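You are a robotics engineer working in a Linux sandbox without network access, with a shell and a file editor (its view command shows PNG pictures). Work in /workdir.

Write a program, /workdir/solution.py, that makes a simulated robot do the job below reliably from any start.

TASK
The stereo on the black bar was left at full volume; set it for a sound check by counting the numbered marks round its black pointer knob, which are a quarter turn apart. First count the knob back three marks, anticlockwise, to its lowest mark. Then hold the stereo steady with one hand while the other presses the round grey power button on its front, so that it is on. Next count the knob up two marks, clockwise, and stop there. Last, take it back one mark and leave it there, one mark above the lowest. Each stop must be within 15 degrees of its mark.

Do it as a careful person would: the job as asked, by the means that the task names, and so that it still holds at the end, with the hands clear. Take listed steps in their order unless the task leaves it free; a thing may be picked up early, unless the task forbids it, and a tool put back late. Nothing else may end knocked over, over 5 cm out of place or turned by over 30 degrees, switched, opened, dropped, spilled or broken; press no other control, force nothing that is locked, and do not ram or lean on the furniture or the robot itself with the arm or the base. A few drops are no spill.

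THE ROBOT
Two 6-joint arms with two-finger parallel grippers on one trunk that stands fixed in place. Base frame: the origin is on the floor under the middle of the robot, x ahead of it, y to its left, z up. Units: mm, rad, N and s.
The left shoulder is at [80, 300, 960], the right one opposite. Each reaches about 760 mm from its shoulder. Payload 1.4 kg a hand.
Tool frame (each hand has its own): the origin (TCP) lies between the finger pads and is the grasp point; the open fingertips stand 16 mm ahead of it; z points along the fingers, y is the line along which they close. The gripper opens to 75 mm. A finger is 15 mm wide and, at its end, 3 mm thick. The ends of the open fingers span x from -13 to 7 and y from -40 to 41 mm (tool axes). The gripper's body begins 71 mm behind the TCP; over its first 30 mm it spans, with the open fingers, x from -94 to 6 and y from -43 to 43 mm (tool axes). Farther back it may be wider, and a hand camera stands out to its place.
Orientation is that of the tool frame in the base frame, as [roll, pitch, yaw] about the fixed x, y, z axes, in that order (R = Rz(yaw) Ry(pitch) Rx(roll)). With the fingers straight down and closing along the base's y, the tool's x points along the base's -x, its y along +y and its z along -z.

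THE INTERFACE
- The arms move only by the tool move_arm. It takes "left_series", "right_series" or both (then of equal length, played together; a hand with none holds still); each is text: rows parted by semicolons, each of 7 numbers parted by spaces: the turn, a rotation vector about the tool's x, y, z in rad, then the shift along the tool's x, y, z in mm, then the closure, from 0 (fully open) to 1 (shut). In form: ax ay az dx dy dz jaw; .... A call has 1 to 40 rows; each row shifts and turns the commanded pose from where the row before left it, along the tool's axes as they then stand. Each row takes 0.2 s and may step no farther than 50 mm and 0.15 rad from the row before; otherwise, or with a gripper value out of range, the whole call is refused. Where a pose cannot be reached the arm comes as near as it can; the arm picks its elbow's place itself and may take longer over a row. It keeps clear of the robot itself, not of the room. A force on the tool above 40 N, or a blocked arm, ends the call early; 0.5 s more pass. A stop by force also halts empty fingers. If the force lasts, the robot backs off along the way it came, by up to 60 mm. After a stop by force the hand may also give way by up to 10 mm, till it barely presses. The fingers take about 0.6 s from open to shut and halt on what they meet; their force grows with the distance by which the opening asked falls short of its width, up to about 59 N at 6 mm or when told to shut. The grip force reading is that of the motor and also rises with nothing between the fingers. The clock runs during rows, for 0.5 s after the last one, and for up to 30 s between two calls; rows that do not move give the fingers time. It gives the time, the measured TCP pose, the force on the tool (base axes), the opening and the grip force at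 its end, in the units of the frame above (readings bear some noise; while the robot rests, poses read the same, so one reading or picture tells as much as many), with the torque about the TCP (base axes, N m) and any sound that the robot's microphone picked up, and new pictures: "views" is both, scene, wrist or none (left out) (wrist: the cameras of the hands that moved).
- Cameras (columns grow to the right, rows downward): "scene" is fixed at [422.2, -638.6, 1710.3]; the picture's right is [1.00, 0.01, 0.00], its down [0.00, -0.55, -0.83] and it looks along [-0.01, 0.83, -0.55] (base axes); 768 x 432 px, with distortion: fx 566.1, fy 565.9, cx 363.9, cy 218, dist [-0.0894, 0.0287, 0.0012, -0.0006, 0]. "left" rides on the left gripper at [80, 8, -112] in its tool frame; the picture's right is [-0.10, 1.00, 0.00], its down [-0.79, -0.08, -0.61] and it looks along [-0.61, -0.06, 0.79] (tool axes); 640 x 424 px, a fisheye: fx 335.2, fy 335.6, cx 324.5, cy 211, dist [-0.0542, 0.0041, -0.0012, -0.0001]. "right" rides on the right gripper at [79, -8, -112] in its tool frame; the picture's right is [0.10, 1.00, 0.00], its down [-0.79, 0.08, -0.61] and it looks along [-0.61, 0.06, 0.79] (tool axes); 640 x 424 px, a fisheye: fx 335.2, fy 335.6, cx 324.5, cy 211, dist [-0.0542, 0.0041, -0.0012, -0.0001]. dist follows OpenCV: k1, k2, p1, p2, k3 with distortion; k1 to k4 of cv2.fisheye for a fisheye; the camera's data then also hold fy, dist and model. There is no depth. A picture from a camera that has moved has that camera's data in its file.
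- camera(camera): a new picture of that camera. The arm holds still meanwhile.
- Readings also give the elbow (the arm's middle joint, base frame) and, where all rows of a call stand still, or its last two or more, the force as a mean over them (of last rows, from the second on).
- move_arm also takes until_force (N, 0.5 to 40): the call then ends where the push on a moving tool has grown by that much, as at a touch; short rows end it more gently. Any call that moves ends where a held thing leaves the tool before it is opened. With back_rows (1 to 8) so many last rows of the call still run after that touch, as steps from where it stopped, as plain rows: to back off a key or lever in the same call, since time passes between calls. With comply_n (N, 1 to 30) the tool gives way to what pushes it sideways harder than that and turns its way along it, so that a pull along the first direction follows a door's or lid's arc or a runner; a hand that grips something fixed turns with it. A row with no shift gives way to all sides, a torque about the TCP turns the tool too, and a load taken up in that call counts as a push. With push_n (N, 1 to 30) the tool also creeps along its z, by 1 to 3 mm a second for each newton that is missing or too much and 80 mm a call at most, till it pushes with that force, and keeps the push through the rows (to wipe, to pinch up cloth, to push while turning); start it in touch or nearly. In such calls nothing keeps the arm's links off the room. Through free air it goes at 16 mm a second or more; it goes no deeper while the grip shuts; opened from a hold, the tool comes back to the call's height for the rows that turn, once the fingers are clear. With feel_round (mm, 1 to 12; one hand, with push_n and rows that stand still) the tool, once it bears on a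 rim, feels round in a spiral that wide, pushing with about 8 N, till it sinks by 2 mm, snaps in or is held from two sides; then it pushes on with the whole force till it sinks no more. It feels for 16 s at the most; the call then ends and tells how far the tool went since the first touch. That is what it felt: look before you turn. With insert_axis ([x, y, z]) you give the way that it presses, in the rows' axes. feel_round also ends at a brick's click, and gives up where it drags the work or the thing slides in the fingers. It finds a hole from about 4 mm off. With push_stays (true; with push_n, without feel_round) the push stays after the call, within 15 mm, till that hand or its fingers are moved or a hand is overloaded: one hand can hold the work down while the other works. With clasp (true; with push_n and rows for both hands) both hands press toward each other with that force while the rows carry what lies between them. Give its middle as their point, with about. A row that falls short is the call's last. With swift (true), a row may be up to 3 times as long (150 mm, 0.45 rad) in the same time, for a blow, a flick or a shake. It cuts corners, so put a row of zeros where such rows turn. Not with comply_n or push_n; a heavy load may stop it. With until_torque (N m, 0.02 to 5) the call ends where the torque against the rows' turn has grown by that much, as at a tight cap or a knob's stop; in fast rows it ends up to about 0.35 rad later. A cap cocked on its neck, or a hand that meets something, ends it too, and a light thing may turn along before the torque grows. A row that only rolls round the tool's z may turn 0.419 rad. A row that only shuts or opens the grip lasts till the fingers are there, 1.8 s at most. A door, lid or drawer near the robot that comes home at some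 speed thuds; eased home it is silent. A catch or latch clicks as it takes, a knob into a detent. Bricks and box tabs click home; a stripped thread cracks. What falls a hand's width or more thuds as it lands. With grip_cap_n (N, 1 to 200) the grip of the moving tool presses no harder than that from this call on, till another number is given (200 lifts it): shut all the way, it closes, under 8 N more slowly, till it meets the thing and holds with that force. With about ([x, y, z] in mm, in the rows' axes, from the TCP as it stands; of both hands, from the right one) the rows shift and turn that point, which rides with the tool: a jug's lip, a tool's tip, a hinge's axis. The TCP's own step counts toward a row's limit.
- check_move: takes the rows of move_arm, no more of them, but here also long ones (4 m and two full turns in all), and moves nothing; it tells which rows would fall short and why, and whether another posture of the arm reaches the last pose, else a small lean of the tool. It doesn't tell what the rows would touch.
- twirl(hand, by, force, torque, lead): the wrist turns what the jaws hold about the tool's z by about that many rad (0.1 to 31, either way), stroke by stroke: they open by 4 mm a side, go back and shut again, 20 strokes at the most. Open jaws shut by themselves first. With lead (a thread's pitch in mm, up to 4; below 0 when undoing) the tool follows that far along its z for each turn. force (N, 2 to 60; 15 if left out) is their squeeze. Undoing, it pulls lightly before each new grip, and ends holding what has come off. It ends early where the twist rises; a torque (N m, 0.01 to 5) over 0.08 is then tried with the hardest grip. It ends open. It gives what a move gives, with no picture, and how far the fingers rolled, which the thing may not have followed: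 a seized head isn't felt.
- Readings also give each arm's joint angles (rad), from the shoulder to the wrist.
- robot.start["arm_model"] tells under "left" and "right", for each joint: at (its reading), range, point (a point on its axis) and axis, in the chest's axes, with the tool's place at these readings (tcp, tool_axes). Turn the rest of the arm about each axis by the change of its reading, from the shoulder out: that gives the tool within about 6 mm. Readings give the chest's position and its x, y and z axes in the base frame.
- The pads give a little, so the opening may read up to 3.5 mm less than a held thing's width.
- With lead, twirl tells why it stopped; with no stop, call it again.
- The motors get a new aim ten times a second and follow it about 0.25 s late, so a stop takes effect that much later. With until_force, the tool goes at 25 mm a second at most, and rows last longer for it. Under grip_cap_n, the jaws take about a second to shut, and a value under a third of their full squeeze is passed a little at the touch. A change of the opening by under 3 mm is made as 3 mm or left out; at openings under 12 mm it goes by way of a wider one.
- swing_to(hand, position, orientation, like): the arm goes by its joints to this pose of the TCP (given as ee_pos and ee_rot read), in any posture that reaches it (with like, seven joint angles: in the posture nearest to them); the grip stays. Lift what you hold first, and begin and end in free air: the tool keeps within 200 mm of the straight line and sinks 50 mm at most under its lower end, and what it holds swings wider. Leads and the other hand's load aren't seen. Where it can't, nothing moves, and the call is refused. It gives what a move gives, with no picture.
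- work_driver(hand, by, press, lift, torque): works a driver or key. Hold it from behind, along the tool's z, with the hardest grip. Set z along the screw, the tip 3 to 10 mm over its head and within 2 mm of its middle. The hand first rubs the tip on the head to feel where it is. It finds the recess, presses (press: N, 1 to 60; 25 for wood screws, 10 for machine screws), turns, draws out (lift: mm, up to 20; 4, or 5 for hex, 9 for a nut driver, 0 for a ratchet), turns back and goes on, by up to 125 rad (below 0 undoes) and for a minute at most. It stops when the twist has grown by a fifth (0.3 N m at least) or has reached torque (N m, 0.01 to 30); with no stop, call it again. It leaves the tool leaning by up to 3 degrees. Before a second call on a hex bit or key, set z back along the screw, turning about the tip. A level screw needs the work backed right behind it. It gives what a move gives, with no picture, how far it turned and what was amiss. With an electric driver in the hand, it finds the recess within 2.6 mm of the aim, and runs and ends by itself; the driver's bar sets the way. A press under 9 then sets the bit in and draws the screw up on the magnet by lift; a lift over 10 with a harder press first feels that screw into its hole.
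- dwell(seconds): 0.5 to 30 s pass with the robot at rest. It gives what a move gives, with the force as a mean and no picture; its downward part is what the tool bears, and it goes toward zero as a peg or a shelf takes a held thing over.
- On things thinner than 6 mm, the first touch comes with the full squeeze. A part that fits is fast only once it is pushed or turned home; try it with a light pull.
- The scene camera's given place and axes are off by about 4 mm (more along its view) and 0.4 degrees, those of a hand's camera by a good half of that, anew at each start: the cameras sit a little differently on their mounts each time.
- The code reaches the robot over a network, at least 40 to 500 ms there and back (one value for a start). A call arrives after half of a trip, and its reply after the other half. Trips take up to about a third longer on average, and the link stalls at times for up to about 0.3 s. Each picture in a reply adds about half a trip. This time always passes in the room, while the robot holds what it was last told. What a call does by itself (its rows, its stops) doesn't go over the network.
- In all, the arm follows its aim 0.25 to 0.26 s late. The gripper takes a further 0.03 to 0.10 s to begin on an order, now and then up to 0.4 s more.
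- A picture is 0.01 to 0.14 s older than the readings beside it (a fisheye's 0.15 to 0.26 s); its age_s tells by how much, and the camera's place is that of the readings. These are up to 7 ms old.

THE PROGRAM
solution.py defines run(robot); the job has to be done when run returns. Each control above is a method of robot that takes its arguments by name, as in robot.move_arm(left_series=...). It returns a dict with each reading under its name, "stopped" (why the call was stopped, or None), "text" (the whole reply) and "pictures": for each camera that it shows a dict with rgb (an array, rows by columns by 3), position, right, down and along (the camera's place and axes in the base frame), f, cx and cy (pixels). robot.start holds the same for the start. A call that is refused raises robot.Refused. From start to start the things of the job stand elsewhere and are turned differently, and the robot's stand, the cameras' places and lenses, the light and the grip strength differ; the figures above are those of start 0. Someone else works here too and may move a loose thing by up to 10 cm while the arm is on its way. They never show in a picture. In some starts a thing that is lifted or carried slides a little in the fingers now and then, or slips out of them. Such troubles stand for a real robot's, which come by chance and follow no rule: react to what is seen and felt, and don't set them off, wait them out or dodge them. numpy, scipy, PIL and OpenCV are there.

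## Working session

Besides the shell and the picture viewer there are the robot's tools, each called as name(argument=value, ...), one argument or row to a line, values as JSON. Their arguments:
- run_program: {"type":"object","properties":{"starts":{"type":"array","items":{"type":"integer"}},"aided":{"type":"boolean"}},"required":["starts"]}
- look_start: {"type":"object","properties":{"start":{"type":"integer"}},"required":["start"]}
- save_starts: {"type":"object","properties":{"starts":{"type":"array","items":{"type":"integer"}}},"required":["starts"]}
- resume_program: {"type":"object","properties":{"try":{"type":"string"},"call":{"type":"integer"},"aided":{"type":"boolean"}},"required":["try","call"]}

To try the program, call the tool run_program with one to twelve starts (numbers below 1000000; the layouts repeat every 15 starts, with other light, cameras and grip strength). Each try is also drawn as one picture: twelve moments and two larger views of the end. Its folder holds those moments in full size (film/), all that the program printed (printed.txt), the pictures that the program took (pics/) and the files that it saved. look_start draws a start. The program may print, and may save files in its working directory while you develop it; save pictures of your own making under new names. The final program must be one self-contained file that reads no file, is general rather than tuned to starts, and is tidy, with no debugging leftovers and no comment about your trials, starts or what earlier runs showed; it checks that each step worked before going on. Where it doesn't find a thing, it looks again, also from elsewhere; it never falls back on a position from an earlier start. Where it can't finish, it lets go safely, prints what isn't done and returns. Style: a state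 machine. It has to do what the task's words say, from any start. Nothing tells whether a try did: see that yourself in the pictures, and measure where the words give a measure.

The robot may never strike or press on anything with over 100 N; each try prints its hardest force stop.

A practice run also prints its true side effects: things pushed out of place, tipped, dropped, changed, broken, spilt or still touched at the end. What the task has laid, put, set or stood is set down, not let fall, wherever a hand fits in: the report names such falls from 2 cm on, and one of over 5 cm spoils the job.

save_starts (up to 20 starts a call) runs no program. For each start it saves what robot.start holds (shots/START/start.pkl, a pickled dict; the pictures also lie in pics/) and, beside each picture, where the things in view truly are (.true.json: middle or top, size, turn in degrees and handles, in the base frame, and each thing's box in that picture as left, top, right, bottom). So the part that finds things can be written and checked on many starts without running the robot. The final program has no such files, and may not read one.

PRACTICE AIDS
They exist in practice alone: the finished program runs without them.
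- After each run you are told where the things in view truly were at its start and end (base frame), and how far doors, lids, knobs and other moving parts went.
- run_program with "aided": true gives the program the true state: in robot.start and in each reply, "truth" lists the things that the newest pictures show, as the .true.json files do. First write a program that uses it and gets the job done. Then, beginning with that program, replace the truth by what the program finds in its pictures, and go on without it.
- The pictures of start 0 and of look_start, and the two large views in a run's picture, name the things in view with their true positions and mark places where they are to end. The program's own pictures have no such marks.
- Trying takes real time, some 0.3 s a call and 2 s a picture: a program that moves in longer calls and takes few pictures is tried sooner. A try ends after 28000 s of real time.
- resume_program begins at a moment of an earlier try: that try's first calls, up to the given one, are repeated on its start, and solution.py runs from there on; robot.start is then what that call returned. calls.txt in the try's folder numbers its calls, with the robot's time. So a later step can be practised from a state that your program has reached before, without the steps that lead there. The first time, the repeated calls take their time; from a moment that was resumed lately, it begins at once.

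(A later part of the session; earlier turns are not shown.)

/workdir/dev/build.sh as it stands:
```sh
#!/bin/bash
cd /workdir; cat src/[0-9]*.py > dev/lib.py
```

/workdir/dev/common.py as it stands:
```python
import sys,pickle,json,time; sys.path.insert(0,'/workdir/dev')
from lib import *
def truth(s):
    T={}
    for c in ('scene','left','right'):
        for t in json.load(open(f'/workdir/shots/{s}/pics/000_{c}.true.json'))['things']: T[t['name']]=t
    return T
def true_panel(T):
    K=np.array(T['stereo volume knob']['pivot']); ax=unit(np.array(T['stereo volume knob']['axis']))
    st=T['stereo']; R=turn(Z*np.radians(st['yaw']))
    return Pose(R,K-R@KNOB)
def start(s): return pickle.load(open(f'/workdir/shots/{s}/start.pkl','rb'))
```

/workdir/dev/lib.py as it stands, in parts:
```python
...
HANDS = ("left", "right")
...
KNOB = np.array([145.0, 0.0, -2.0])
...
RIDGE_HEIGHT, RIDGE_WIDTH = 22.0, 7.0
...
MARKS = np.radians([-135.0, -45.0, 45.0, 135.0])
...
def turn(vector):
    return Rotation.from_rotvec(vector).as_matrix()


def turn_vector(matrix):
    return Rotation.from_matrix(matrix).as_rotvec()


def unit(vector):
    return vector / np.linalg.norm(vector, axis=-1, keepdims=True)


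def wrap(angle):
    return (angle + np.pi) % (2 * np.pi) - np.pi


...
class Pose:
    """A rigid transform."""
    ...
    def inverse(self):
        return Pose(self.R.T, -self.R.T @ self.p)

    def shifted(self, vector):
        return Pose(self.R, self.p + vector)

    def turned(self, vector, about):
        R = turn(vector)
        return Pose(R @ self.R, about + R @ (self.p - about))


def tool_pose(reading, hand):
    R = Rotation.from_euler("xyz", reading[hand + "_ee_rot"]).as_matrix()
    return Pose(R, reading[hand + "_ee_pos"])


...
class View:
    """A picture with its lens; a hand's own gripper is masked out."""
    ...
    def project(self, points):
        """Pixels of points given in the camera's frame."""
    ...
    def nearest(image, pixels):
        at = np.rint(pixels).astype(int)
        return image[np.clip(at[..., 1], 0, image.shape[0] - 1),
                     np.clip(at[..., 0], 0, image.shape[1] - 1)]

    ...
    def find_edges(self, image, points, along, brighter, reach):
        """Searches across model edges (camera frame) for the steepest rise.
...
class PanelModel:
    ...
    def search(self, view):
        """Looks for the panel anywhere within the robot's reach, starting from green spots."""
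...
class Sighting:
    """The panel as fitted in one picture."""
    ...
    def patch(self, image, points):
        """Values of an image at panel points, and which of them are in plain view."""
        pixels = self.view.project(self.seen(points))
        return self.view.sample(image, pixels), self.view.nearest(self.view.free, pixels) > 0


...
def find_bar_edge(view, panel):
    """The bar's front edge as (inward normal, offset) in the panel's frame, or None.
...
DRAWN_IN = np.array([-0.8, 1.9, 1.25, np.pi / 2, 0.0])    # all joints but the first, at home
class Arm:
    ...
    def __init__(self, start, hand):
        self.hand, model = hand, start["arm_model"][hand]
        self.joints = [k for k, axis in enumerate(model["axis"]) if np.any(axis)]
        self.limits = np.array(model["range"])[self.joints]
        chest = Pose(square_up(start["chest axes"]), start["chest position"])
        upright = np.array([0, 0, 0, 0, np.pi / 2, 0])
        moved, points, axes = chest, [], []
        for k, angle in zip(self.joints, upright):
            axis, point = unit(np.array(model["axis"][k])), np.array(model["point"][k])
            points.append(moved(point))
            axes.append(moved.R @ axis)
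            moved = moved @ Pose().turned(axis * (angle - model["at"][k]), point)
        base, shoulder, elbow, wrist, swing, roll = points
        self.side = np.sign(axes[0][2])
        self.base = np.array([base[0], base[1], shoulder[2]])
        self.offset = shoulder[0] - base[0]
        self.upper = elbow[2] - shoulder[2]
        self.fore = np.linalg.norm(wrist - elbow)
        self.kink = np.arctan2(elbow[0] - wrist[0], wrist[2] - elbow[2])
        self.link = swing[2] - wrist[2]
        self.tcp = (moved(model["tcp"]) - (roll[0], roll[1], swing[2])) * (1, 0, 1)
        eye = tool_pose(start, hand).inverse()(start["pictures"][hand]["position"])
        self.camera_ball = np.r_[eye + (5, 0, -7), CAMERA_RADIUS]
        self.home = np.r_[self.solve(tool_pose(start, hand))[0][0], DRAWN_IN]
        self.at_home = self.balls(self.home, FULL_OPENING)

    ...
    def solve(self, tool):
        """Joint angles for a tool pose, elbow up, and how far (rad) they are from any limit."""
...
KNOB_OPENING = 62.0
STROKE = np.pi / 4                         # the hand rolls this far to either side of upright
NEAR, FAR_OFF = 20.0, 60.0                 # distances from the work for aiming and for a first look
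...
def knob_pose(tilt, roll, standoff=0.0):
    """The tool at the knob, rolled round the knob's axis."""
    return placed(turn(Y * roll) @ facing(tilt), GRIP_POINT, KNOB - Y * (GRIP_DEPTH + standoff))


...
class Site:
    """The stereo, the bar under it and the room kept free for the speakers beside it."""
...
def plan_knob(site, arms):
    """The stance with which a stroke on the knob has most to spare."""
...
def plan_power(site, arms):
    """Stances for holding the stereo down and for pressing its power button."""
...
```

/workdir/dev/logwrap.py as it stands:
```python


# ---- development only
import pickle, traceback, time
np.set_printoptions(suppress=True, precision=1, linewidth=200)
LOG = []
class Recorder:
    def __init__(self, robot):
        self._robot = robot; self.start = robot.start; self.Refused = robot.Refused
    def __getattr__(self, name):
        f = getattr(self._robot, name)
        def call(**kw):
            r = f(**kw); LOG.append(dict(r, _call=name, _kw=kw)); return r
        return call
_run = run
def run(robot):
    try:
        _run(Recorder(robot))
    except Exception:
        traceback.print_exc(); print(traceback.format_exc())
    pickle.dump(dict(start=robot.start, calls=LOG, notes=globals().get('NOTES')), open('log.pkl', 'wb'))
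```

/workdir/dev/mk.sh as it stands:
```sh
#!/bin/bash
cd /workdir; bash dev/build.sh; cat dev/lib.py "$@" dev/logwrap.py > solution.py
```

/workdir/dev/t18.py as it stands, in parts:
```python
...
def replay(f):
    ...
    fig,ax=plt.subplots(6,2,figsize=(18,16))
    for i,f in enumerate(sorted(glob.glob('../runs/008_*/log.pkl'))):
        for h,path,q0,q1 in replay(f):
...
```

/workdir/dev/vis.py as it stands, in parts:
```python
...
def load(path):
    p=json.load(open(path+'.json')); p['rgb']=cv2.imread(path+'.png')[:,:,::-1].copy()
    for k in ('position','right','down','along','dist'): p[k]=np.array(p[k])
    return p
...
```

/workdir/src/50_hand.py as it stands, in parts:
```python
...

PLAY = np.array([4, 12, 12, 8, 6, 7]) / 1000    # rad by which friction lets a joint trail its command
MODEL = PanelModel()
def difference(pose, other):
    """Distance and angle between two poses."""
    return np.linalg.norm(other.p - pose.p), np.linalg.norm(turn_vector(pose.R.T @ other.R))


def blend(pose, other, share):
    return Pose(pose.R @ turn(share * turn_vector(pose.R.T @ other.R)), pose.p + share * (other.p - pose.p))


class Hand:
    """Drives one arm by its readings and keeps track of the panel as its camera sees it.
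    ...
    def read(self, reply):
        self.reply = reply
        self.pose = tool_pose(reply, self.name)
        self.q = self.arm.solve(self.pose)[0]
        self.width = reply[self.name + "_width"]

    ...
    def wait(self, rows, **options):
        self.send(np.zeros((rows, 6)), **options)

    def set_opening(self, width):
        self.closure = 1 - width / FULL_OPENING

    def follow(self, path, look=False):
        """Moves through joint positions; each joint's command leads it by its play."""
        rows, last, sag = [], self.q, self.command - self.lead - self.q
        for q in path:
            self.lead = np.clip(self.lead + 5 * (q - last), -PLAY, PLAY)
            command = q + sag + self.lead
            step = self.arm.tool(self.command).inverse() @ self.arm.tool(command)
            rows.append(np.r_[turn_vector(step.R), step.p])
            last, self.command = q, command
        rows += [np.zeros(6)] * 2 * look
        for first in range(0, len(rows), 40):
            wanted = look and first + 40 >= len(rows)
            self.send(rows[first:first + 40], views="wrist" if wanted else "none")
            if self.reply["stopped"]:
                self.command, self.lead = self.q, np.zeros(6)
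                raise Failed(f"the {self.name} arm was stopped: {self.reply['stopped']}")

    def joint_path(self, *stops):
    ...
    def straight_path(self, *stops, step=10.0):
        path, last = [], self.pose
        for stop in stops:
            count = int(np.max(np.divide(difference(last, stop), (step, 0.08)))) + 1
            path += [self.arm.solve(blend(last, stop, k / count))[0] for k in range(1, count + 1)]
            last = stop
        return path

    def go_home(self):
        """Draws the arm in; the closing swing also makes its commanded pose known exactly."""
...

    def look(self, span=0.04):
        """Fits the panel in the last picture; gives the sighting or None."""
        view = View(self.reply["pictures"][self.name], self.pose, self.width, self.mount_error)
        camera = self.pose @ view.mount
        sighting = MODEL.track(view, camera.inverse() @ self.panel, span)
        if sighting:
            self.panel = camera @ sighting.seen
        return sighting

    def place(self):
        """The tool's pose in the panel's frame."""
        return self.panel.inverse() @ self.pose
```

View /workdir/dev/z.png

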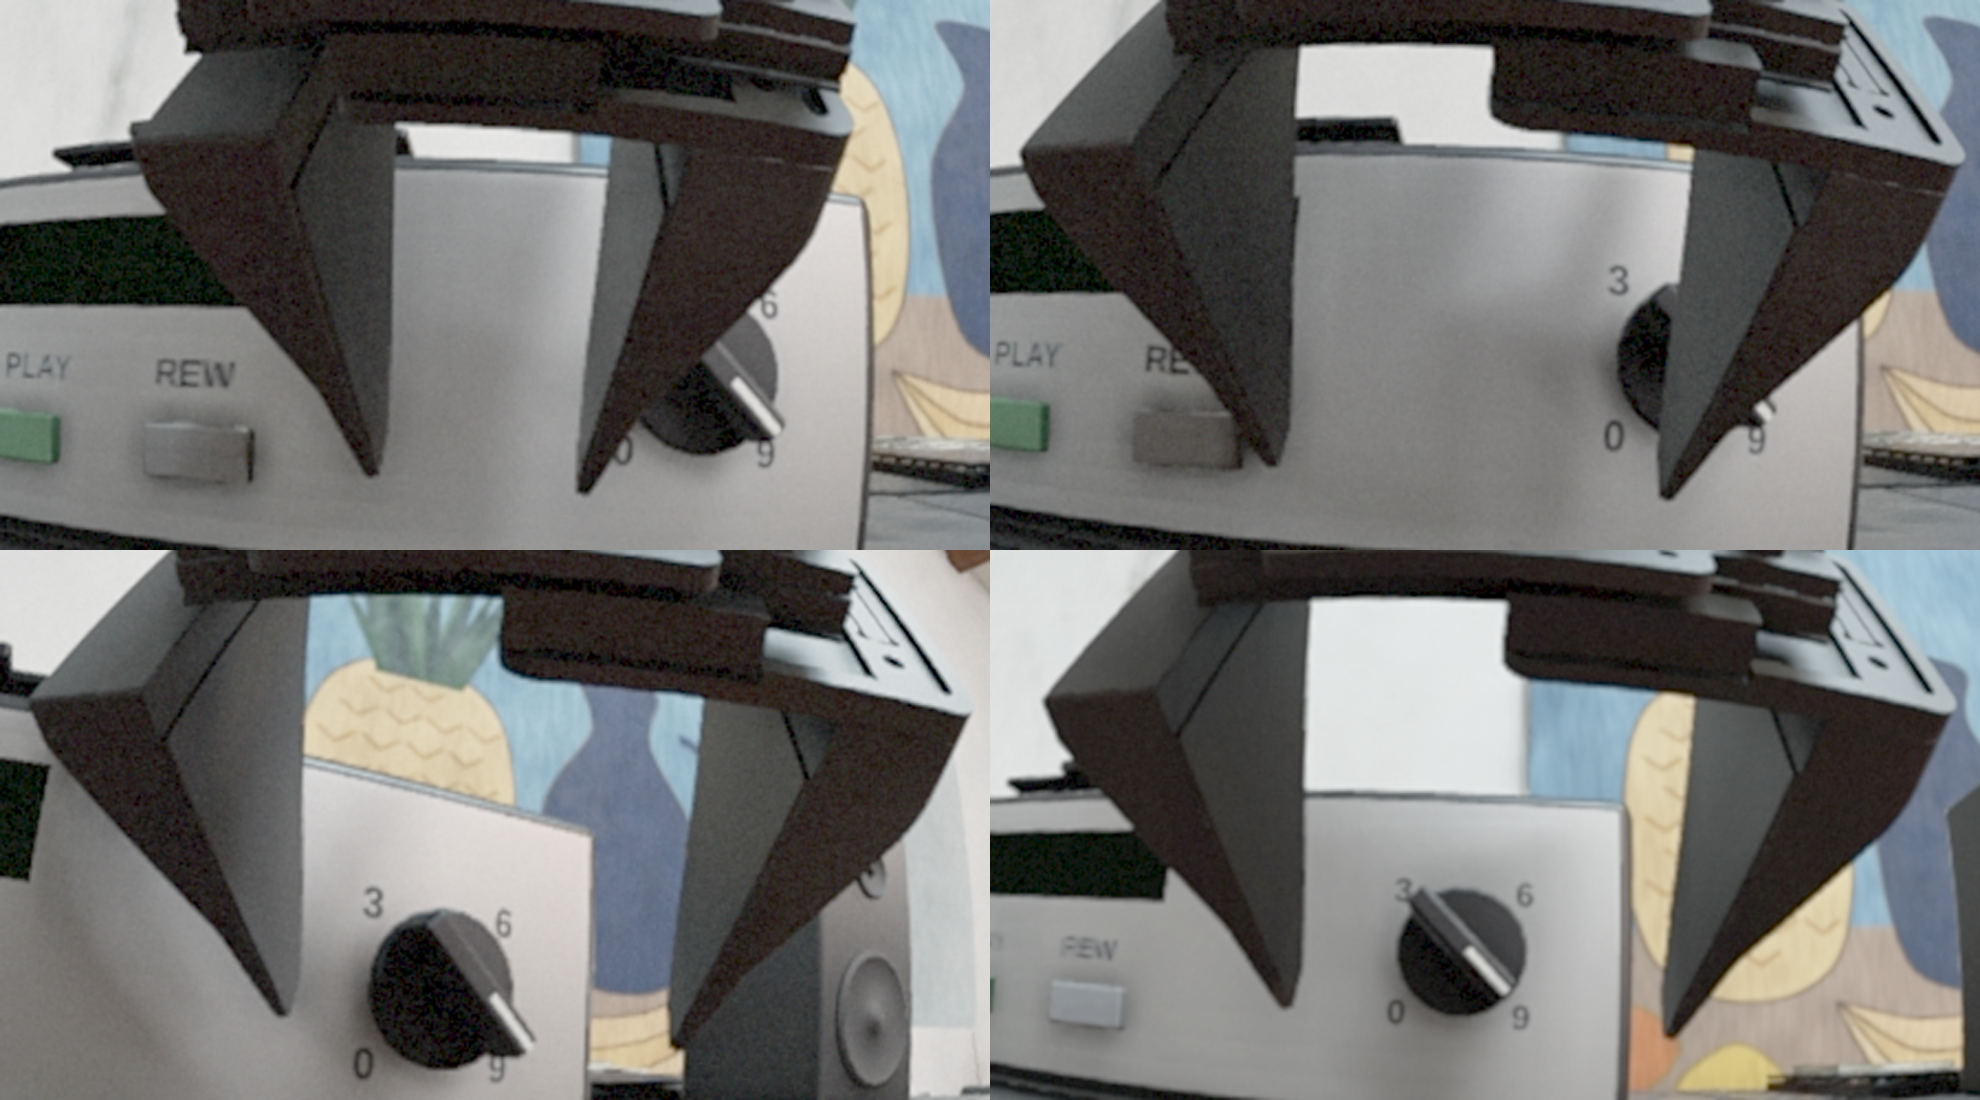

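```bash
cd /workdir/dev; sed -i '/matplotlib/d; /^if __name__/,$d' t18.py; cat > t19.py <<'E'
from t18 import *
D=[(i,)+r for i,f in enumerate(sorted(glob.glob('../runs/008_*/log.pkl'))) for r in replay(f)]
for j in range(6):
    e=np.array([(r[2][-1]-r[4])[j] for r in D])*1000; d=np.array([(r[4]-r[3])[j] for r in D])*1000; home=np.array([r[4][1]<-0.7 for r in D])
    o=f'j{j+1}'
    for lo,hi in ((-1e4,-100),(-100,-20),(-20,-6),(-6,-2),(-2,2),(2,6),(6,20),(20,100),(100,1e4)):
        m=(d>lo)&(d<=hi)&~home
        o+=' | %5.1f±%3.1f(%2d)'%(e[m].mean(),e[m].std(),m.sum()) if m.sum() else ' |      -       '
    print(o)
for i in (3,9):
  for r in D:
    if r[0]==i: print(i,r[1],'move',((r[4]-r[3])*1000).round().astype(int),' cmd-q',((r[2][-1]-r[4])*1000).round().astype(int))
E
python3 t19.py
```

```text
j1 |      -        |  -3.4±1.5(18) |  -4.0±1.4( 3) |  -2.2±0.0( 1) |   2.1±2.7(28) |   3.9±1.8(10) |   3.2±2.0(18) |   2.2±3.5( 8) |  -0.9±2.4(34)
j2 |      -        | -10.9±3.6( 9) | -12.9±4.0(10) |  -6.2±11.9( 5) |   1.9±9.5(30) |   7.2±2.7( 7) |   6.6±3.0(10) |   9.9±3.5(13) |   8.6±3.4(36)
j3 |  -8.4±6.9(26) |  -9.9±4.2(23) |  -6.6±4.4(11) |  -9.1±2.6( 6) |  -6.9±6.3(23) |  -6.0±5.9( 2) |   7.7±4.1( 5) |   5.3±5.7(20) |   7.0±2.4( 4)
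j4 | -10.2±4.8(38) |  -8.5±7.0(13) |  -5.6±6.0( 6) |  -4.1±5.3( 8) |   2.8±5.6(18) |   3.7±5.8( 7) |   4.3±4.1(12) |   5.1±4.5(18) |      -       
j5 |  -7.5±2.1( 6) |  -5.1±2.1( 8) |  -2.6±3.2(14) |  -0.6±2.9(11) |   0.6±4.3(20) |  -0.0±4.4( 9) |   4.0±4.2(12) |   4.8±4.4(12) |   7.6±3.3(28)
j6 |  -2.8±0.0( 1) |  -3.6±2.2(17) |  -3.8±2.6( 8) |  -1.6±2.9( 3) |   0.3±4.4(20) |   3.1±2.4(12) |   4.5±1.8(11) |   3.5±4.2(24) |   4.6±2.6(24)
3 right move [  86  861 -235 -970   38   23]  cmd-q [ -3   5   2 -17  -2  -2]
3 right move [ -39  -72  102 -105  -76   55]  cmd-q [ -4 -10  11 -13  -5   7]
3 right move [  5  11 -37  25  -3   6]  cmd-q [ 2 11 -5 -1 -3  3]
3 right move [ 1 -1  2 -2  2  4]  cmd-q [ 1 11 -7  1 -5 -1]
3 right move [ -28 -798  167 1046   26 -122]  cmd-q [29 -8 14  5 22 19]
3 right move [  73  801 -347 -976   34   24]  cmd-q [ -3   7 -12  -3  -2  -3]
3 right move [-38 -70  80 -80 -74  58]  cmd-q [ -6 -11  11 -17  -8   6]
3 right move [ -12 -747  277 1047   43  -87]  cmd-q [ 6  3 -2 10 10  6]
3 left move [  696  1106  -361 -1181   708   240]  cmd-q [  1  14 -17  -7  10   3]
3 left move [ -3 -12  37 -36   6  26]  cmd-q [-2 -9 -8  3  7 10]
3 left move [ -1  -1 -33  28  -4  10]  cmd-q [ -4  -9 -16   3  -3   7]
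3 left move [-1 -1 -1  2 -1  3]  cmd-q [ -3  -8 -15   1  -2   4]
3 left move [   -5 -1096   367  1167  -706  -284]  cmd-q [ 2 -1  1 12 -1 -1]
9 right move [ 660  555   78 -900  461  236]  cmd-q [ 1  6  5 -7  6  1]
9 right move [  1 -16 -39  13  18  31]  cmd-q [  0  -8 -10   6   5   7]
9 right move [  0  11  33 -28  -1   4]  cmd-q [ 0 11 -1  3  6  7]
9 right move [-1  7  0  3  1  5]  cmd-q [ 1  4 -1  0  6  3]
9 right move [   7 -570  -88  919 -473 -284]  cmd-q [ -6  -2  -6   9 -14 -10]
9 right move [ 620  631 -334 -583  439  227]  cmd-q [ -1   3  -8 -10   4   4]
9 right move [  8 -25  -4 -19  16  36]  cmd-q [  2  -9 -10  -2   8   7]
9 right move [   1 -615  355  598 -459 -266]  cmd-q [ 1  0  3 13 -8 -6]
9 left move [  701   281   396 -1047   798   291]  cmd-q [ -2   6   7 -12   9   0]
9 left move [-46  32 -44  36 -20 -24]  cmd-q [ -3   8 -13   5  -1  -2]
9 left move [12 10 -8 10  0 28]  cmd-q [-1  2 -8  6 -5 -1]
9 left move [ 1  0  0  0 -1 -1]  cmd-q [-2  3 -7  6 -3 -1]
9 left move [  -1 -336 -341 1000 -789 -312]  cmd-q [-1 -2 -9  9 -1 -2]
```

```bash
cd /workdir/dev; cat > t20.py <<'E'
from common import *
import glob
np.set_printoptions(suppress=True,precision=2,linewidth=200)
V=[]
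for f in sorted(glob.glob('../runs/008_*/log.pkl')):
    L=pickle.load(open(f,'rb'))
    for tag,h,i,R,p in L['notes']:
        c=L['calls'][i]; V.append((f[-10:-8],h,tag,View(c['pictures'][h],tool_pose(c,h),c[h+'_width'])))
pickle.dump(V,open('FV.pkl','wb'))
outer=np.array([[6.5,2.5,15],[6.5,6,-5],[6.5,14,-30]]); inner=np.array([[-3,0,13],[-13,0,-8],[-24,0,-32]])
def pts(poly,n): 
    t=np.linspace(0,len(poly)-1,n); return np.column_stack([np.interp(t,range(len(poly)),poly[:,k]) for k in range(3)])
ims=[]
for s,h,tag,v in V[:20:2][:9]:
    im=np.clip(255*(v.lens['rgb']/255.)**0.6,0,255).astype(np.uint8)[:,:,::-1]; im=cv2.resize(im,None,fx=3,fy=3,interpolation=cv2.INTER_CUBIC)
    for side in (1,-1):
        for poly in (outer,inner):
            P=(pts(poly,9)+Y*v.opening/2)*(1,side,1)
            for px in v.project(v.mount.inverse()(P)): cv2.circle(im,tuple(np.rint(px*3+1).astype(int)),2,(0,0,255),-1)
    im=im[3*140:3*300,3*210:3*430].copy(); cv2.putText(im,f'{s} {h} {tag} {v.opening}',(5,20),0,.7,(0,255,255),2); ims.append(im)
cv2.imwrite('z.png',np.vstack([np.hstack(ims[i:i+3]) for i in range(0,9,3)]))
E
python3 t20.py
```

```text
(no output)
```

View /workdir/dev/z.png

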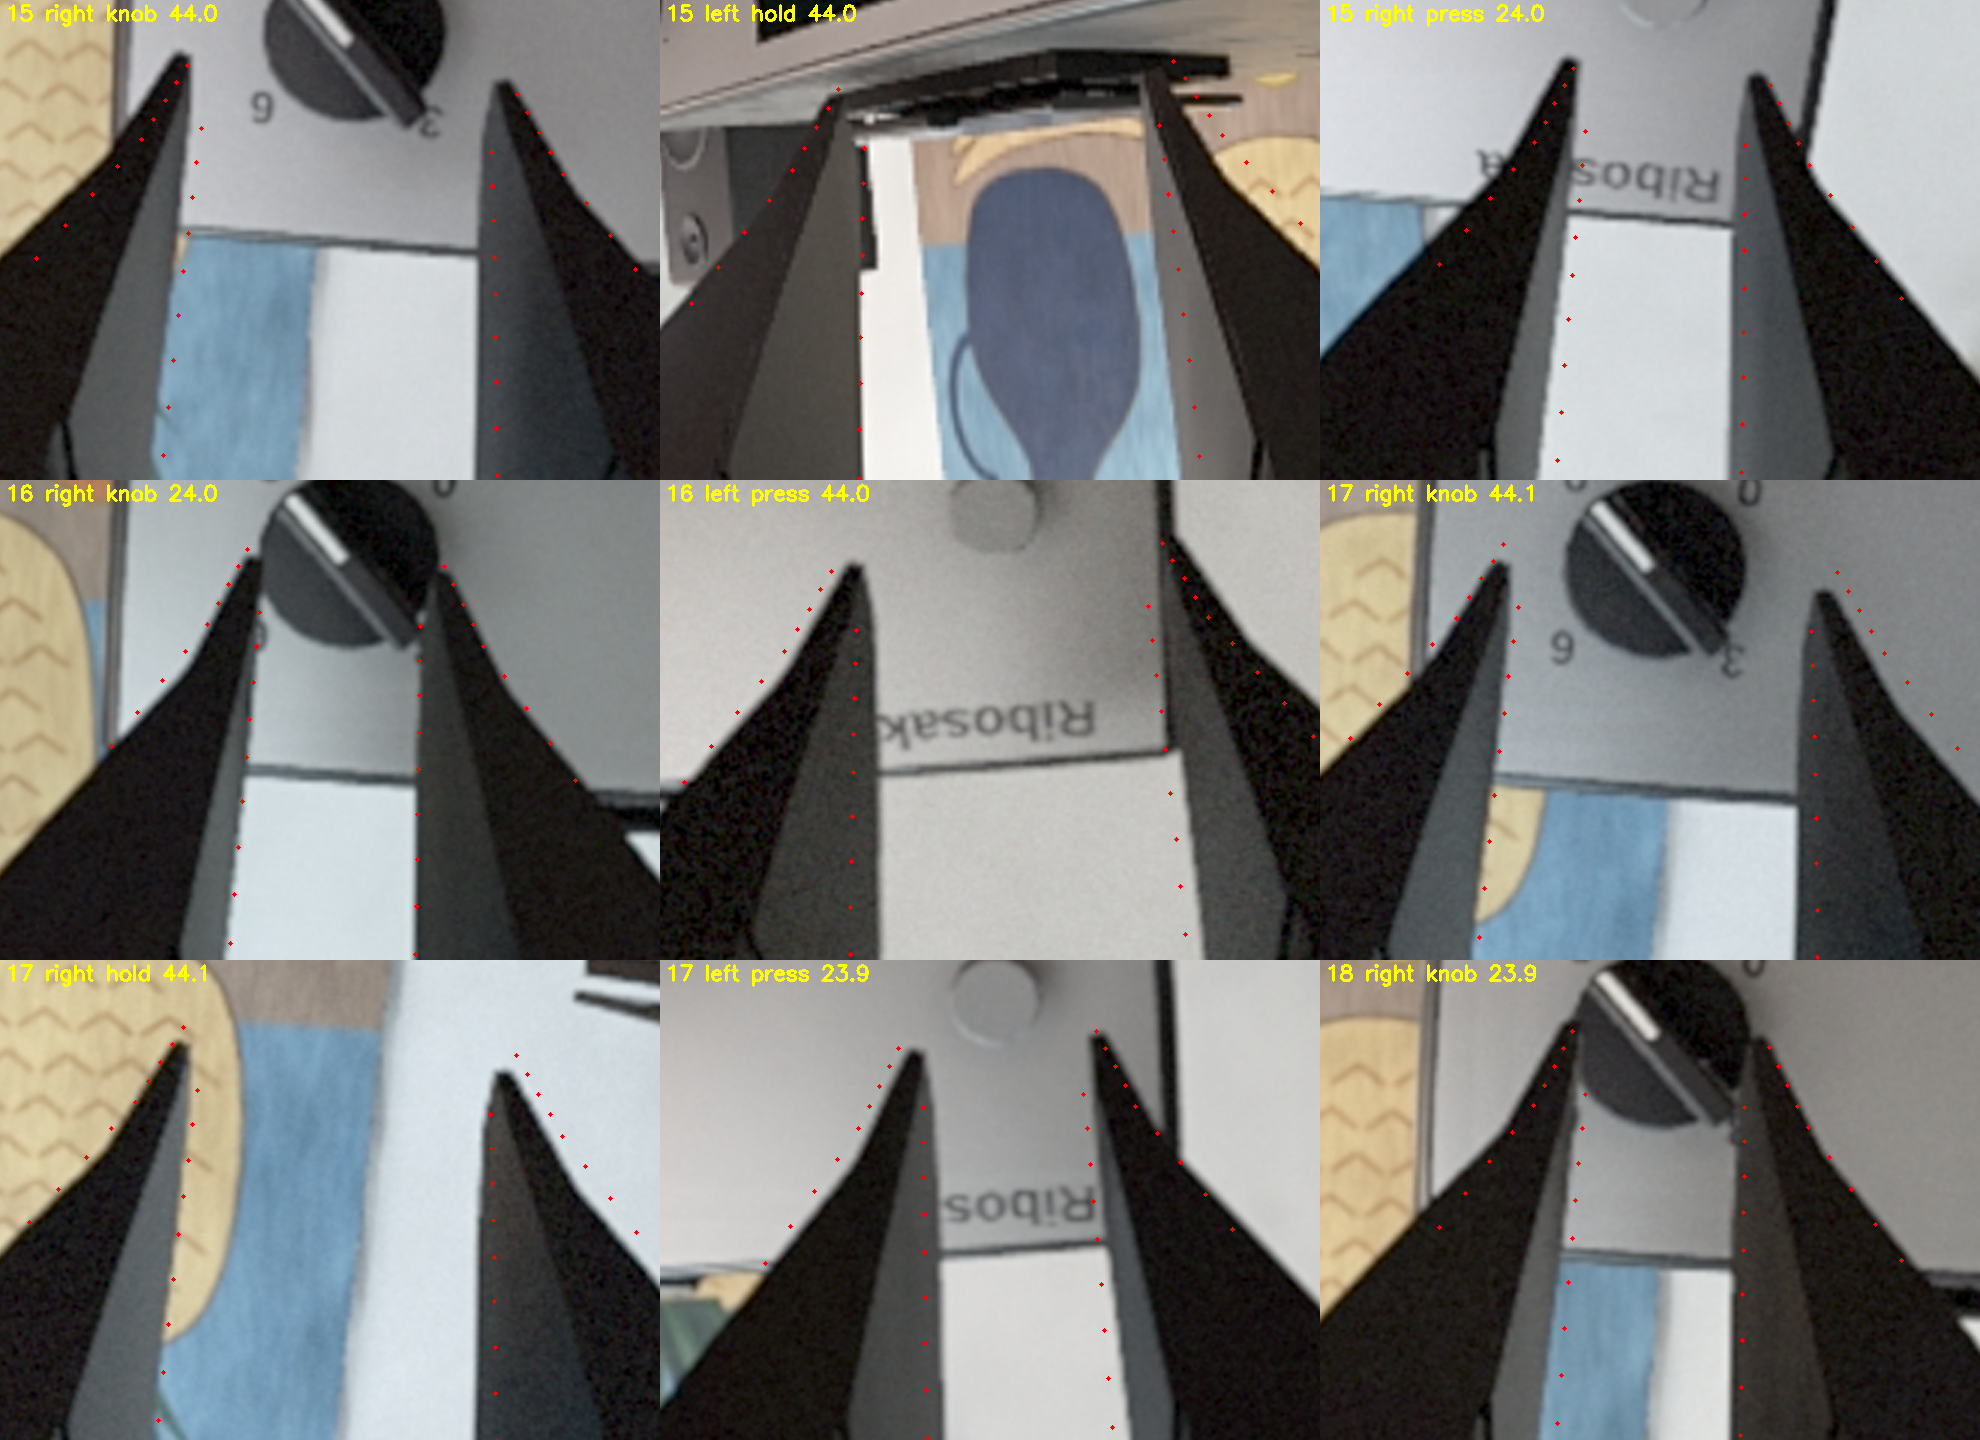

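```bash
cd /workdir; cat > src/22_fingers.py <<'E'
# Outer and inner edge of a finger as its hand's camera sees them; y counts outward from the pad.
FINGER_EDGES = (np.array([[6.5, 3.0, 13.0], [6.5, 6.0, -5.0], [6.5, 14.0, -30.0]]),
                np.array([[-4.0, 0.0, 11.0], [-14.0, 0.0, -10.0], [-24.0, 0.0, -32.0]]))


def find_mount_error(view):
    """How far a hand's camera sits off its given place, from the outline of the fingers; or None."""
    points, along, outward, edge_of = [], [], [], []
    for number, (side, (sense, corners)) in enumerate(product((1, -1), zip((1, -1), FINGER_EDGES))):
        for a, b in zip(corners, corners[1:]):
            for point in np.linspace(a, b, 10)[1:-1]:
                points.append((point + Y * view.opening / 2) * (1, side, 1))
                along.append(unit(b - a) * (1, side, 1))
                outward.append(Y * side * sense)
                edge_of.append(number)
    points = view.mount.inverse()(points)
    along, outward = along @ view.mount.R, outward @ view.mount.R

    shifts = np.array(list(product(np.arange(-9, 9.1), np.arange(-9, 9.1), np.arange(-12, 12.1, 3))))
    outside, inside = (view.nearest(view.shade, view.project(points + step + shifts[:, None]))
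                       for step in (outward, -outward))
    shift = shifts[np.tanh((outside - inside) / 0.7).sum(axis=1).argmax()]
    for reach in (4, 2, 2):
        pixels, normals, rise = view.find_edges(view.grey, points + shift, along, outward, reach)

        def misses(x):
            return ((view.project(points + x) - pixels) * normals).sum(axis=1)

        shift = least_squares(lambda x: np.r_[misses(x)[rise > 6], 0.05 * x], shift,
                              loss="cauchy", f_scale=0.1 * reach).x
    matched = (rise > 6) & (np.abs(misses(shift)) < 0.7)
    per_edge = np.bincount(edge_of, matched)
    return -view.mount.R @ shift if per_edge.min() >= 3 and per_edge.sum() >= 36 else None


E
bash dev/build.sh; cd dev; cat > t21.py <<'E'
from common import *
import lib
np.set_printoptions(suppress=True,precision=2,linewidth=200)
V=pickle.load(open('FV.pkl','rb'))
def geometry(E,v):
    P=[];A=[];O=[]
    for side,(sense,c) in product((1,-1),zip((1,-1),E)):
        for a,b in zip(c,c[1:]):
            for p in np.linspace(a,b,10)[1:-1]: P.append((p+Y*v.opening/2)*(1,side,1)); A.append(unit(b-a)*(1,side,1)); O.append(Y*side*sense)
    return np.array(P),np.array(A),np.array(O)
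def model(m): return (np.array([[6.5,m[0],13],[6.5,m[1],m[2]],[6.5,m[3],-30]]),np.array([[m[4],m[7],11],[m[5],m[8],-10],[m[6],m[9],-32]]))
m=np.array([3,6,-5,14,-4,-14,-24,0,0,0.]); m0=m.copy()
keys=sorted({(s,h) for s,h,_,_ in V}); 
import inspect
src=inspect.getsource(lib.find_mount_error).replace('if per_edge.min() >= 3 and per_edge.sum() >= 36 else None','').replace('find_mount_error','loose'); exec(src,lib.__dict__)
D=np.array([np.median([lib.loose(v) for s,h,t,v in V if (s,h)==k],axis=0) for k in keys])
for it,reach in enumerate((4,3,2,2)):
    obs=[]
    for s,h,t,v in V:
        k=keys.index((s,h)); P,A,O=geometry(model(m),v); inv=v.mount.inverse()
        px,n,rise=v.find_edges(v.grey,inv(P-D[k]),A@v.mount.R,O@v.mount.R,reach); obs.append((k,v,px,n,rise>6,inv))
    def res(x):
        E=model(x[:10]); d=x[10:].reshape(-1,3); out=[]; cache={}
        for k,v,px,n,ok,inv in obs:
            if v.opening not in cache: cache[v.opening]=geometry(E,v)[0]
            r=((v.project(inv(cache[v.opening]-d[k]))-px)*n).sum(1)[ok]/(0.12*reach); out.append(np.sign(r)*np.sqrt(np.log1p(r*r)))
        return np.r_[np.concatenate(out),d.mean(0)*30,(x[:10]-m0)*0.2]
    f=least_squares(res,np.r_[m,D.ravel()],max_nfev=8); m=f.x[:10]; D=f.x[10:].reshape(-1,3); print(m,np.median(abs(f.fun))*0.12*reach)
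print('std',D.std(0))
lib.FINGER_EDGES=model(m); print(lib.FINGER_EDGES)
for k,d in zip(keys,D):
    o=[]
    for s,h,t,v in V:
        if (s,h)==k: e=lib.find_mount_error(v); o.append(f'{t[0]}{v.opening:.0f} '+('None' if e is None else str((e-d).round(1))))
    print(k,d,' '.join(o))
E
time python3 t21.py
```

```text
[  2.98   7.01  -9.63  14.13  -6.77 -22.41 -40.03   0.09   0.17   1.33] 0.26994932278699224
[  3.07   7.63 -12.7   14.88  -8.66 -25.72 -47.03  -0.05   0.56   2.27] 0.22438161094122516
[  3.08   7.57 -12.29  14.98  -8.78 -26.44 -47.3   -0.06   0.69   2.24] 0.18826405657259104
[  3.08   7.57 -12.25  14.98  -8.8  -26.45 -47.31  -0.06   0.7    2.24] 0.18809272998678467
std [2.4  1.16 3.05]
(array([[  6.5 ,   3.08,  13.  ],
       [  6.5 ,   7.57, -12.25],
       [  6.5 ,  14.98, -30.  ]]), array([[ -8.8 ,  -0.06,  11.  ],
       [-26.45,   0.7 , -10.  ],
       [-47.31,   2.24, -32.  ]]))
('15', 'left') [ 2.19  2.31 -1.94] h44 [ 0.   0.  -0.1]
('15', 'right') [-2.01  1.26  0.29] k44 [-0.3  0.3 -0.1] k24 [-0.1 -0.2  0.8] p44 [ 0.  -0.  -0.1] p24 [-0.2  0.1  0.7]
('16', 'left') [-0.72 -2.68 -0.28] p44 [-0.2  0.2  0.1] p24 [-0.2 -0.1  0.3]
('16', 'right') [-0.88 -0.39  3.19] k44 [ 0.  -0.1 -0.1] k24 [-0.   0.   0.1] h44 [-0.1  0.1  0.2]
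('17', 'left') [ 1.73 -1.22 -2.22] p44 [ 0.2  0.  -0.4] p24 [-0.4 -0.   0.7]
('17', 'right') [1.49 0.88 1.83] k44 [0.3 0.2 0.3] k24 [-0.1 -0.2  0.6] h44 [-0.2  0.1  0.1]
('18', 'left') [-2.22  0.34  1.22] p44 [-0.1 -0.1  0.4] p24 [-0.4  0.   0.9]
('18', 'right') [-2.09  1.19  0.7 ] k44 [ 0.   0.1 -0.1] k24 [-0.7 -0.   1.3] h44 [ 0.2 -0.1 -0.4]
('20', 'left') [-3.14 -0.14  2.15] p44 [-0.3 -0.2  0.5] p24 [-0.2  0.1  0.4]
('20', 'right') [-1.6  -0.84  3.61] k44 [-0. -0.  0.] k24 [ 0.2  0.1 -0.5] h44 [ 0.2 -0.3  0. ]
('21', 'left') [-1.22  0.77 -3.11] k44 [ 0.7 -0.4 -0.6] k24 [ 1.3 -0.4 -1.3] p44 [ 0.2  0.1 -0.7] p24 [ 0.4  0.1 -0.7]
('21', 'right') [-3.76  0.76  5.21] h44 [ 0.  0. -0.]
('22', 'left') [0.16 1.88 1.6 ] p44 [ 0.   0.  -0.2] p24 [-0.1 -0.   0.4]
('22', 'right') [-1.03 -1.82  0.67] k44 [-0.   0.  -0.1] k24 [-0.2 -0.   0.2] h44 [ 0.1 -0.1  0.3]
('23', 'left') [ 5.79 -0.38 -4.22] k44 [ 0.2  0.2 -0.3] k24 [ 0.  -0.1  0. ] p44 [ 0.1 -0.  -0.2] p24 [ 0.1 -0.  -0.2]
('23', 'right') [-1.83 -0.8   2.83] h44 [ 0. -0. -0.]
('24', 'left') [-0.41  0.42  2.13] h44 [ 0.   0.  -0.1]
('24', 'right') [ 3.55  1.04 -5.14] k44 [ 0.3 -0.2  0. ] k24 [-0.2 -0.2 -0.2] p44 [ 0.   0.1 -0.1] p24 [-0.1  0.1  0.1]
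('25', 'left') [0.78 0.54 2.49] p44 [ 0.1  0.1 -0.2] p24 [ 0.1 -0.  -0.1]
('25', 'right') [ 2.73  1.   -1.57] k44 [-0.1  0.3  0.4] k24 [-0.4 -0.   0.6] h44 [ 0.1 -0.1  0.2]
('26', 'left') [ 3.87  0.82 -5.57] k44 [-0.1  0.   0.6] k24 [ 0.2 -0.  -0.2] p44 [ 0.1  0.1 -0.5] p24 [ 0.  -0.  -0.7]
('26', 'right') [-1.27 -1.07  2.47] h44 [ 0. -0. -0.]
('27', 'left') [-1.47  0.66 -0.32] p44 [-0.2  0.2 -0. ] p24 [-0.1 -0.2  0.1]
('27', 'right') [ 2.73 -0.86 -6.22] k44 [-0.3 -0.2  0.4] k24 [ 0.1  0.2 -0.4] h44 [ 0.  -0.  -0.1]
real	0m24.862s
user	0m27.116s
sys	0m1.171s
```

```bash
cd /workdir; python3 - <<'E'
p='/workdir/src/22_fingers.py'; s=open(p).read()
s=s.replace("[[6.5, 3.0, 13.0], [6.5, 6.0, -5.0], [6.5, 14.0, -30.0]]","[[6.5, 3.1, 13.0], [6.5, 7.55, -12.2], [6.5, 15.0, -30.0]]")
s=s.replace("[[-4.0, 0.0, 11.0], [-14.0, 0.0, -10.0], [-24.0, 0.0, -32.0]]","[[-8.8, -0.05, 11.0], [-26.5, 0.7, -10.0], [-47.3, 2.25, -32.0]]")
s+='''def read_pointer(sighting):
    """The angle of the white line on the knob's ridge, or None."""
    angles = np.radians(np.arange(-180.0, 180.0))[:, None, None]
    radial, across = X * np.sin(angles) + Z * np.cos(angles), X * np.cos(angles) - Z * np.sin(angles)
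    line = KNOB - Y * RIDGE_HEIGHT + radial * np.linspace(6, 16.5, 8)[:, None]
    (middle, free), (left, _), (right, _) = (sighting.patch(sighting.view.shade, line + across * side)
                                             for side in (0, -2.6, 2.6))
    contrast = np.percentile((middle - np.maximum(left, right)) * free, 30, axis=1)
    best = contrast.argmax()
    if contrast[best] < 0.25:
        return None
    near = np.arange(-14, 15)
    profile = (middle - (left + right) / 2).mean(axis=1).take(best + near, mode="wrap")
    weight = np.maximum(profile - 0.4 * profile.max(), 0)
    return wrap(angles[best, 0, 0] + np.radians(near @ weight / weight.sum()))


'''
open(p,'w').write(s)
p='/workdir/src/50_hand.py'; s=open(p).read()
s=s.replace("np.array([4, 12, 12, 8, 6, 7]) / 1000","np.array([2, 7.5, 5.5, 3.5, 2.5, 3]) / 1000")
s=s.replace('''    def look(self''','''    def glide(self, goal, step=10.0):
        """Goes straight to a pose in the panel's frame and makes up for what friction leaves."""
        for _ in range(4):
            self.follow(self.straight_path(self.panel @ goal, step=step))
            distance, angle = difference(self.place(), goal)
            if distance < 1.2 and angle < 0.012:
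                break

    def look(self''')
s=s.replace('''        """Fits the panel in the last picture; gives the sighting or None."""
''','''        """Takes a picture and fits the panel in it; gives the sighting or None."""
        self.wait(1, views="wrist")
''')
s=s.replace('''    def follow(self, path, look=False):''','''    def follow(self, path):''').replace('''        rows += [np.zeros(6)] * 2 * look
''','').replace('''            wanted = look and first + 40 >= len(rows)
''','').replace(''', views="wrist" if wanted else "none")''',')')
open(p,'w').write(s)
E
bash dev/build.sh; cd dev; cat > t22.py <<'E'
from common import *
import glob
o=[]
for f in sorted(glob.glob('../runs/008_*/log.pkl')):
    L=pickle.load(open(f,'rb'))
    for tag,h,i,R,p in L['notes']:
        c=L['calls'][i]; v=View(c['pictures'][h],tool_pose(c,h),c[h+'_width'])
        s=Sighting(v,Pose(R,p),np.zeros(1),np.ones(1,bool),np.ones(1,bool)); a=read_pointer(s)
        o.append(tag[0]+(' None' if a is None else ' %.1f'%np.degrees(a)))
print(o)
E
python3 t22.py
cat > e2.py <<'E'
NOTES=[]
def run(robot):
    hands={n:Hand(robot,n) for n in HANDS}
    for h in hands.values(): h.go_home()
    v=View(robot.camera(camera='scene')['pictures']['scene']); g=MODEL.search(v); P=v.camera@g.seen
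    P=Pose(turn(Z*np.arctan2(P.R[1,0],P.R[0,0])),P.p); edge=find_bar_edge(v,P)
    site=Site(P,edge); arms=[h.arm for h in hands.values()]
    k=plan_knob(site,arms); hold,press=plan_power(site,arms)
    def rep(tag,h,goal=None):
        r=h.reply; pl=h.place(); o=f"{len(LOG)} {tag}: w {h.width} gf {r[h.name+'_grasp_force']} F {h.panel.R.T@r[h.name+'_wrist_force']} M {np.round(h.panel.R.T@r[h.name+'_moment'],2).tolist()}"
        if goal: o+=f" err {pl.p-goal.p} {np.degrees(turn_vector(pl.R@goal.R.T))}"
        extra=[l for l in r['text'].split('\n') if not l.startswith(('left','right','clock','chest'))]
        print(o,extra or '')
    def arrive(st):
        h=hands[st.arm.hand]; h.panel=P; h.set_opening(44); q=h.arm.solve(P@st.poses[0])[0]
        h.follow(h.joint_path(np.r_[q[0],DRAWN_IN],q)); s=h.look(0.12); e=find_mount_error(s.view); print('mount',e)
        if e is not None: h.mount_error=h.mount_error+e
        h.glide(st.poses[0]); return h,h.look()
    h,s=arrive(k); tilt=k.details['tilt']; pointer=read_pointer(s); print('pointer',np.degrees(pointer))
    h.set_opening(KNOB_OPENING); roll=0; ends={}
    def sweep(a,b,off):
        h.follow(h.straight_path(*[h.panel@knob_pose(tilt,r,off) for r in np.linspace(a,b,9)]))
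    for r in (-STROKE,STROKE):
        sweep(roll,r,NEAR); roll=r; s=h.look(0.06); ends[r>0]=h.panel; rep('end',h,knob_pose(tilt,r,NEAR)); print(np.degrees(read_pointer(s) or 99))
    for target in MARKS[[2,1,0]]+np.radians([0,0,2]):
        r0=(pointer+0.6)%(np.pi/2)-0.6
        if abs(r0-roll)>0.2: sweep(roll,r0,12); h.look(0.06)
        g=knob_pose(tilt,r0); h.glide(knob_pose(tilt,r0,12)); h.glide(g); s=h.look(); rep('at knob',h,g); print(np.degrees(read_pointer(s) or 99))
        h.closure=1; h.wait(2,grip_cap_n=20); s=h.look(); rep('gripped',h,g)
        held=h.place(); A=h.panel; B=ends[False]@ends[True].inverse()@A; d=target-pointer
        h.follow(h.straight_path(*[blend(A,B,t)@held.turned(Y*d*t,KNOB) for t in np.linspace(0,1,9)[1:]])); h.panel=B
        s=h.look(); rep('turned',h,held.turned(Y*d,KNOB)); 
        h.set_opening(KNOB_OPENING); h.wait(2); s=h.look(); rep('opened',h,held.turned(Y*d,KNOB)); roll=r0+d
        a=read_pointer(s); pointer=target if a is None else a; print('pointer',a and np.degrees(a))
    h.glide(knob_pose(tilt,roll,NEAR)); sweep(roll,0,NEAR); h.glide(k.poses[0]); h.go_home()
    h,s=arrive(hold); h.closure=1; h.glide(hold.poses[1]); c=hold.details['contact']; h.glide(c.shifted(Z*8)); s=h.look(); rep('over top',h,c)
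    down=list(h.place().R.T@-Z)
    h.wait(15,push_n=12,insert_axis=down,push_stays=True); rep('pushed',h,c)
    g,s=arrive(press); g.closure=1; c2=press.details['contact']; g.glide(press.poses[1]); g.look(); g.glide(c2.shifted(-Y*5)); g.look(); rep('before',g,c2)
    g.wait(12,push_n=10,insert_axis=list(g.place().R.T@Y),views='both'); rep('pressed',g,c2)
    h.read(g.reply); rep('holder',h,c)
    g.wait(3); rep('after',g,c2); g.look(); rep('seen',g,c2)
    g.command,g.lead=g.q,np.zeros(6); g.follow(g.straight_path(g.panel@press.poses[0])); g.look(); rep('back',g,press.poses[0])
    g.go_home(); h.read(g.reply); rep('holder',h,c); h.command,h.lead=h.q,np.zeros(6)
    h.follow(h.straight_path(h.panel@hold.poses[1].shifted(Z*15))); rep('lifted',h,hold.poses[1].shifted(Z*15)); h.glide(hold.poses[1]); h.glide(hold.poses[0]); h.go_home()
    robot.camera(camera='scene')
E
bash mk.sh dev/e2.py
```

```text
['k 138.0', 'k 138.1', 'h None', 'p None', 'p None', 'k 137.1', 'k 137.5', 'h -29.2', 'p None', 'p None', 'k 136.4', 'k 136.8', 'h 134.3', 'p None', 'p None', 'k 136.2', 'k 136.8', 'h 134.6', 'p None', 'p None', 'k 135.9', 'k 136.3', 'h 133.2', 'p None', 'p None', 'k 137.4', 'k 137.5', 'h 130.1', 'p None', 'p None', 'k 138.3', 'k 138.2', 'h 133.8', 'p None', 'p None', 'k 135.8', 'k 135.5', 'h 129.3', 'p None', 'p None', 'k 138.5', 'k 138.4', 'h None', 'p None', 'p None', 'k 136.8', 'k None', 'h 134.1', 'p None', 'p None', 'k 138.6', 'k 138.3', 'h 135.1', 'p None', 'p None', 'k 135.1', 'k -29.7', 'h 132.5', 'p None', 'p None']
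```

run_program(
  starts=[4],
)

```text
start 4: the program ran to its end; ended at 183 s after 112 calls; force stops 0; side effects: none; picture: runs/009_start4/film.png
truly, at the start (base frame, mm): stereo volume knob middle [621.0, -126.0, 1095.0], turned to 270.0 degrees (shut 0.0, open 270.0); stereo middle [741.0, 34.0, 1097.0], turned -83.0 degrees; stereo power button middle [589.0, 177.0, 1085.0], slid to -0.0 (shut 0.0, open 3.0); stereo play button middle [603.0, 58.0, 1070.0], slid to -0.0 (shut 0.0, open 3.0); stereo rewind button middle [611.0, -2.0, 1070.0], slid to -0.0 (shut 0.0, open 3.0); loudspeaker middle [670.0, 500.0, 1135.0], turned -90.0 degrees
truly, at the end (base frame, mm): stereo volume knob middle [621.0, -126.0, 1095.0], turned to 2.2 degrees (shut 0.0, open 270.0); stereo middle [741.0, 34.0, 1097.0], turned -83.0 degrees; stereo power button middle [589.0, 177.0, 1085.0], slid to -0.0 (shut 0.0, open 3.0)
truly, parts that move: stereo volume knob turns from 0 (shut) to 270 (open) degrees: 270 at the start, 2.2 to 270 on the way, 2.2 at the end; stereo power button slides from 0 (shut) to 3 (open) mm: -0 at the start, -0 to 3 on the way, -0 at the end; stereo play button slides from 0 (shut) to 3 (open) mm: -0 at the start, -0 to -0 on the way, -0 at the end; stereo rewind button slides from 0 (shut) to 3 (open) mm: -0 at the start, -0 to -0 on the way, -0 at the end; stereo tape lid turns from 0 (shut) to 100 (open) degrees: -0 at the start, -0 to -0 on the way, -0 at the end
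8283492
23 at knob: w 61.9 gf 0.1 F [0.8 4.9 0.2] M [-0.02, -0.02, 0.02] err [0.8 1.4 0.3] [ 0.6  0.2 -0. ] 
134.51795549512343
25 gripped: w 40.1 gf 17.4 F [0.8 5.3 0.5] M [-0.13, 0.0, 0.03] err [0.2 1.2 0.4] [ 0.1  0.3 -0. ] 
27 turned: w 40.1 gf 17.3 F [0.2 1.8 1.3] M [-0.18, 0.03, 0.06] err [ 0.6 -0.1 -0.8] [0.2 0.3 0.5] 
29 opened: w 62.1 gf 0.0 F [-0.3  0.4  1.2] M [-0.07, 0.06, 0.03] err [1.3 0.1 0.2] [0.2 0.2 0.2] 
pointer 42.84156681036733
38 at knob: w 62.1 gf 0.0 F [0.1 3.  0.7] M [-0.06, -0.0, 0.01] err [0.1 1.1 0.8] [0.6 0.2 0. ] 
43.68298883721689
40 gripped: w 7.9 gf 18.2 F [-1.  -0.4 -0.7] M [0.15, 0.03, -0.18] err [1.5 1.8 1.5] [ 0.7  0.3 -0.1] 
42 turned: w 7.9 gf 18.2 F [1.1 2.1 0.9] M [-0.18, 0.04, -0.14] err [ 0.5 -0.  -0.9] [-0.1  0.3 -0.2] 
44 opened: w 61.6 gf 0.1 F [0.4 1.2 1.6] M [-0.0, 0.09, 0.04] err [ 0.9 -0.3 -3.1] [-0.6 -0.1 -0.1] 
pointer -43.85111961066074
51 at knob: w 61.6 gf 0.0 F [ 0.2 -1.8  0.7] M [-0.02, -0.02, 0.01] err [-0.7  0.5  1.1] [0.4 0.2 0.3] 
-44.9229870282329
53 gripped: w 40.0 gf 17.4 F [-0.7 -5.4  0.2] M [0.15, 0.0, -0.09] err [0.8 1.8 0.9] [0.5 0.1 0.1] 
55 turned: w 40.0 gf 16.8 F [ 1.3 -0.5  0.1] M [-0.15, 0.04, 0.02] err [ 0.3 -0.4 -0.9] [ 0.2  0.6 -0.1] 
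57 opened: w 61.9 gf 0.0 F [ 2.8 -2.  -0.1] M [0.02, -0.02, 0.03] err [-1.1 -0.8 -1.5] [-0.4 -0.  -0. ] 
pointer -131.84452658868375
mount [ 0.4 -0.2 -0.2]
78 over top: w 0.0 gf 6.8 F [-0.2  7.2  2.3] M [-0.06, -0.04, 0.01] err [-2.5  0.6  7.8] [-0.3  0.3 -0. ] 
79 pushed: w 0.0 gf 6.4 F [-1.   4.4  6.9] M [0.14, -0.02, -0.01] err [-1.6  2.9  2.7] [ 9.1  2.3 -0.6] 
mount [-0.2  2.8  3.4]
93 before: w 0.0 gf 40.3 F [ 0.3 -1.5  0.6] M [-0.0, -0.01, -0.02] err [-0.7 -3.9 -0.9] [-0.2  0.2 -0.1] 
94 pressed: w 0.0 gf 41.2 F [ -3.4 -15.9  -1.1] M [0.4, -0.2, 0.03] err [-1.2  1.2 -3.2] [-2.1  1.3  0. ] ['heard: click']
94 holder: w 0.0 gf 6.8 F [-1.3  3.4  7.4] M [-0.32, -0.07, -0.09] err [-1.1  2.4  2.7] [11.4  2.7 -0.5] ['heard: click']
95 after: w 0.0 gf 41.2 F [ -3.4 -16.2  -1.7] M [0.35, -0.19, 0.02] err [-1.2  1.2 -3.2] [-2.1  1.3  0. ] 
96 seen: w 0.0 gf 40.5 F [ -4.3 -15.7  -1.6] M [0.35, -0.24, 0.04] err [-1.5  0.5 -4. ] [-2.1  1.4  0.2] 
98 back: w 0.0 gf 40.5 F [1.9 3.1 0.9] M [-0.05, 0.05, -0.02] err [-1.3 18.8 -1.2] [ 1.3 -1.2  0.6] 
100 holder: w 0.0 gf 6.7 F [-0.1  3.4  6.7] M [-0.21, -0.05, -0.07] err [-1.2  2.1  3. ] [11.4  2.7 -0.4] 
101 lifted: w 0.0 gf 6.1 F [ 1.5 -6.8 -0.9] M [0.05, 0.04, 0.02] err [ -2.    6.3 -34.3] [-4.6 -0.8  0.1]
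```

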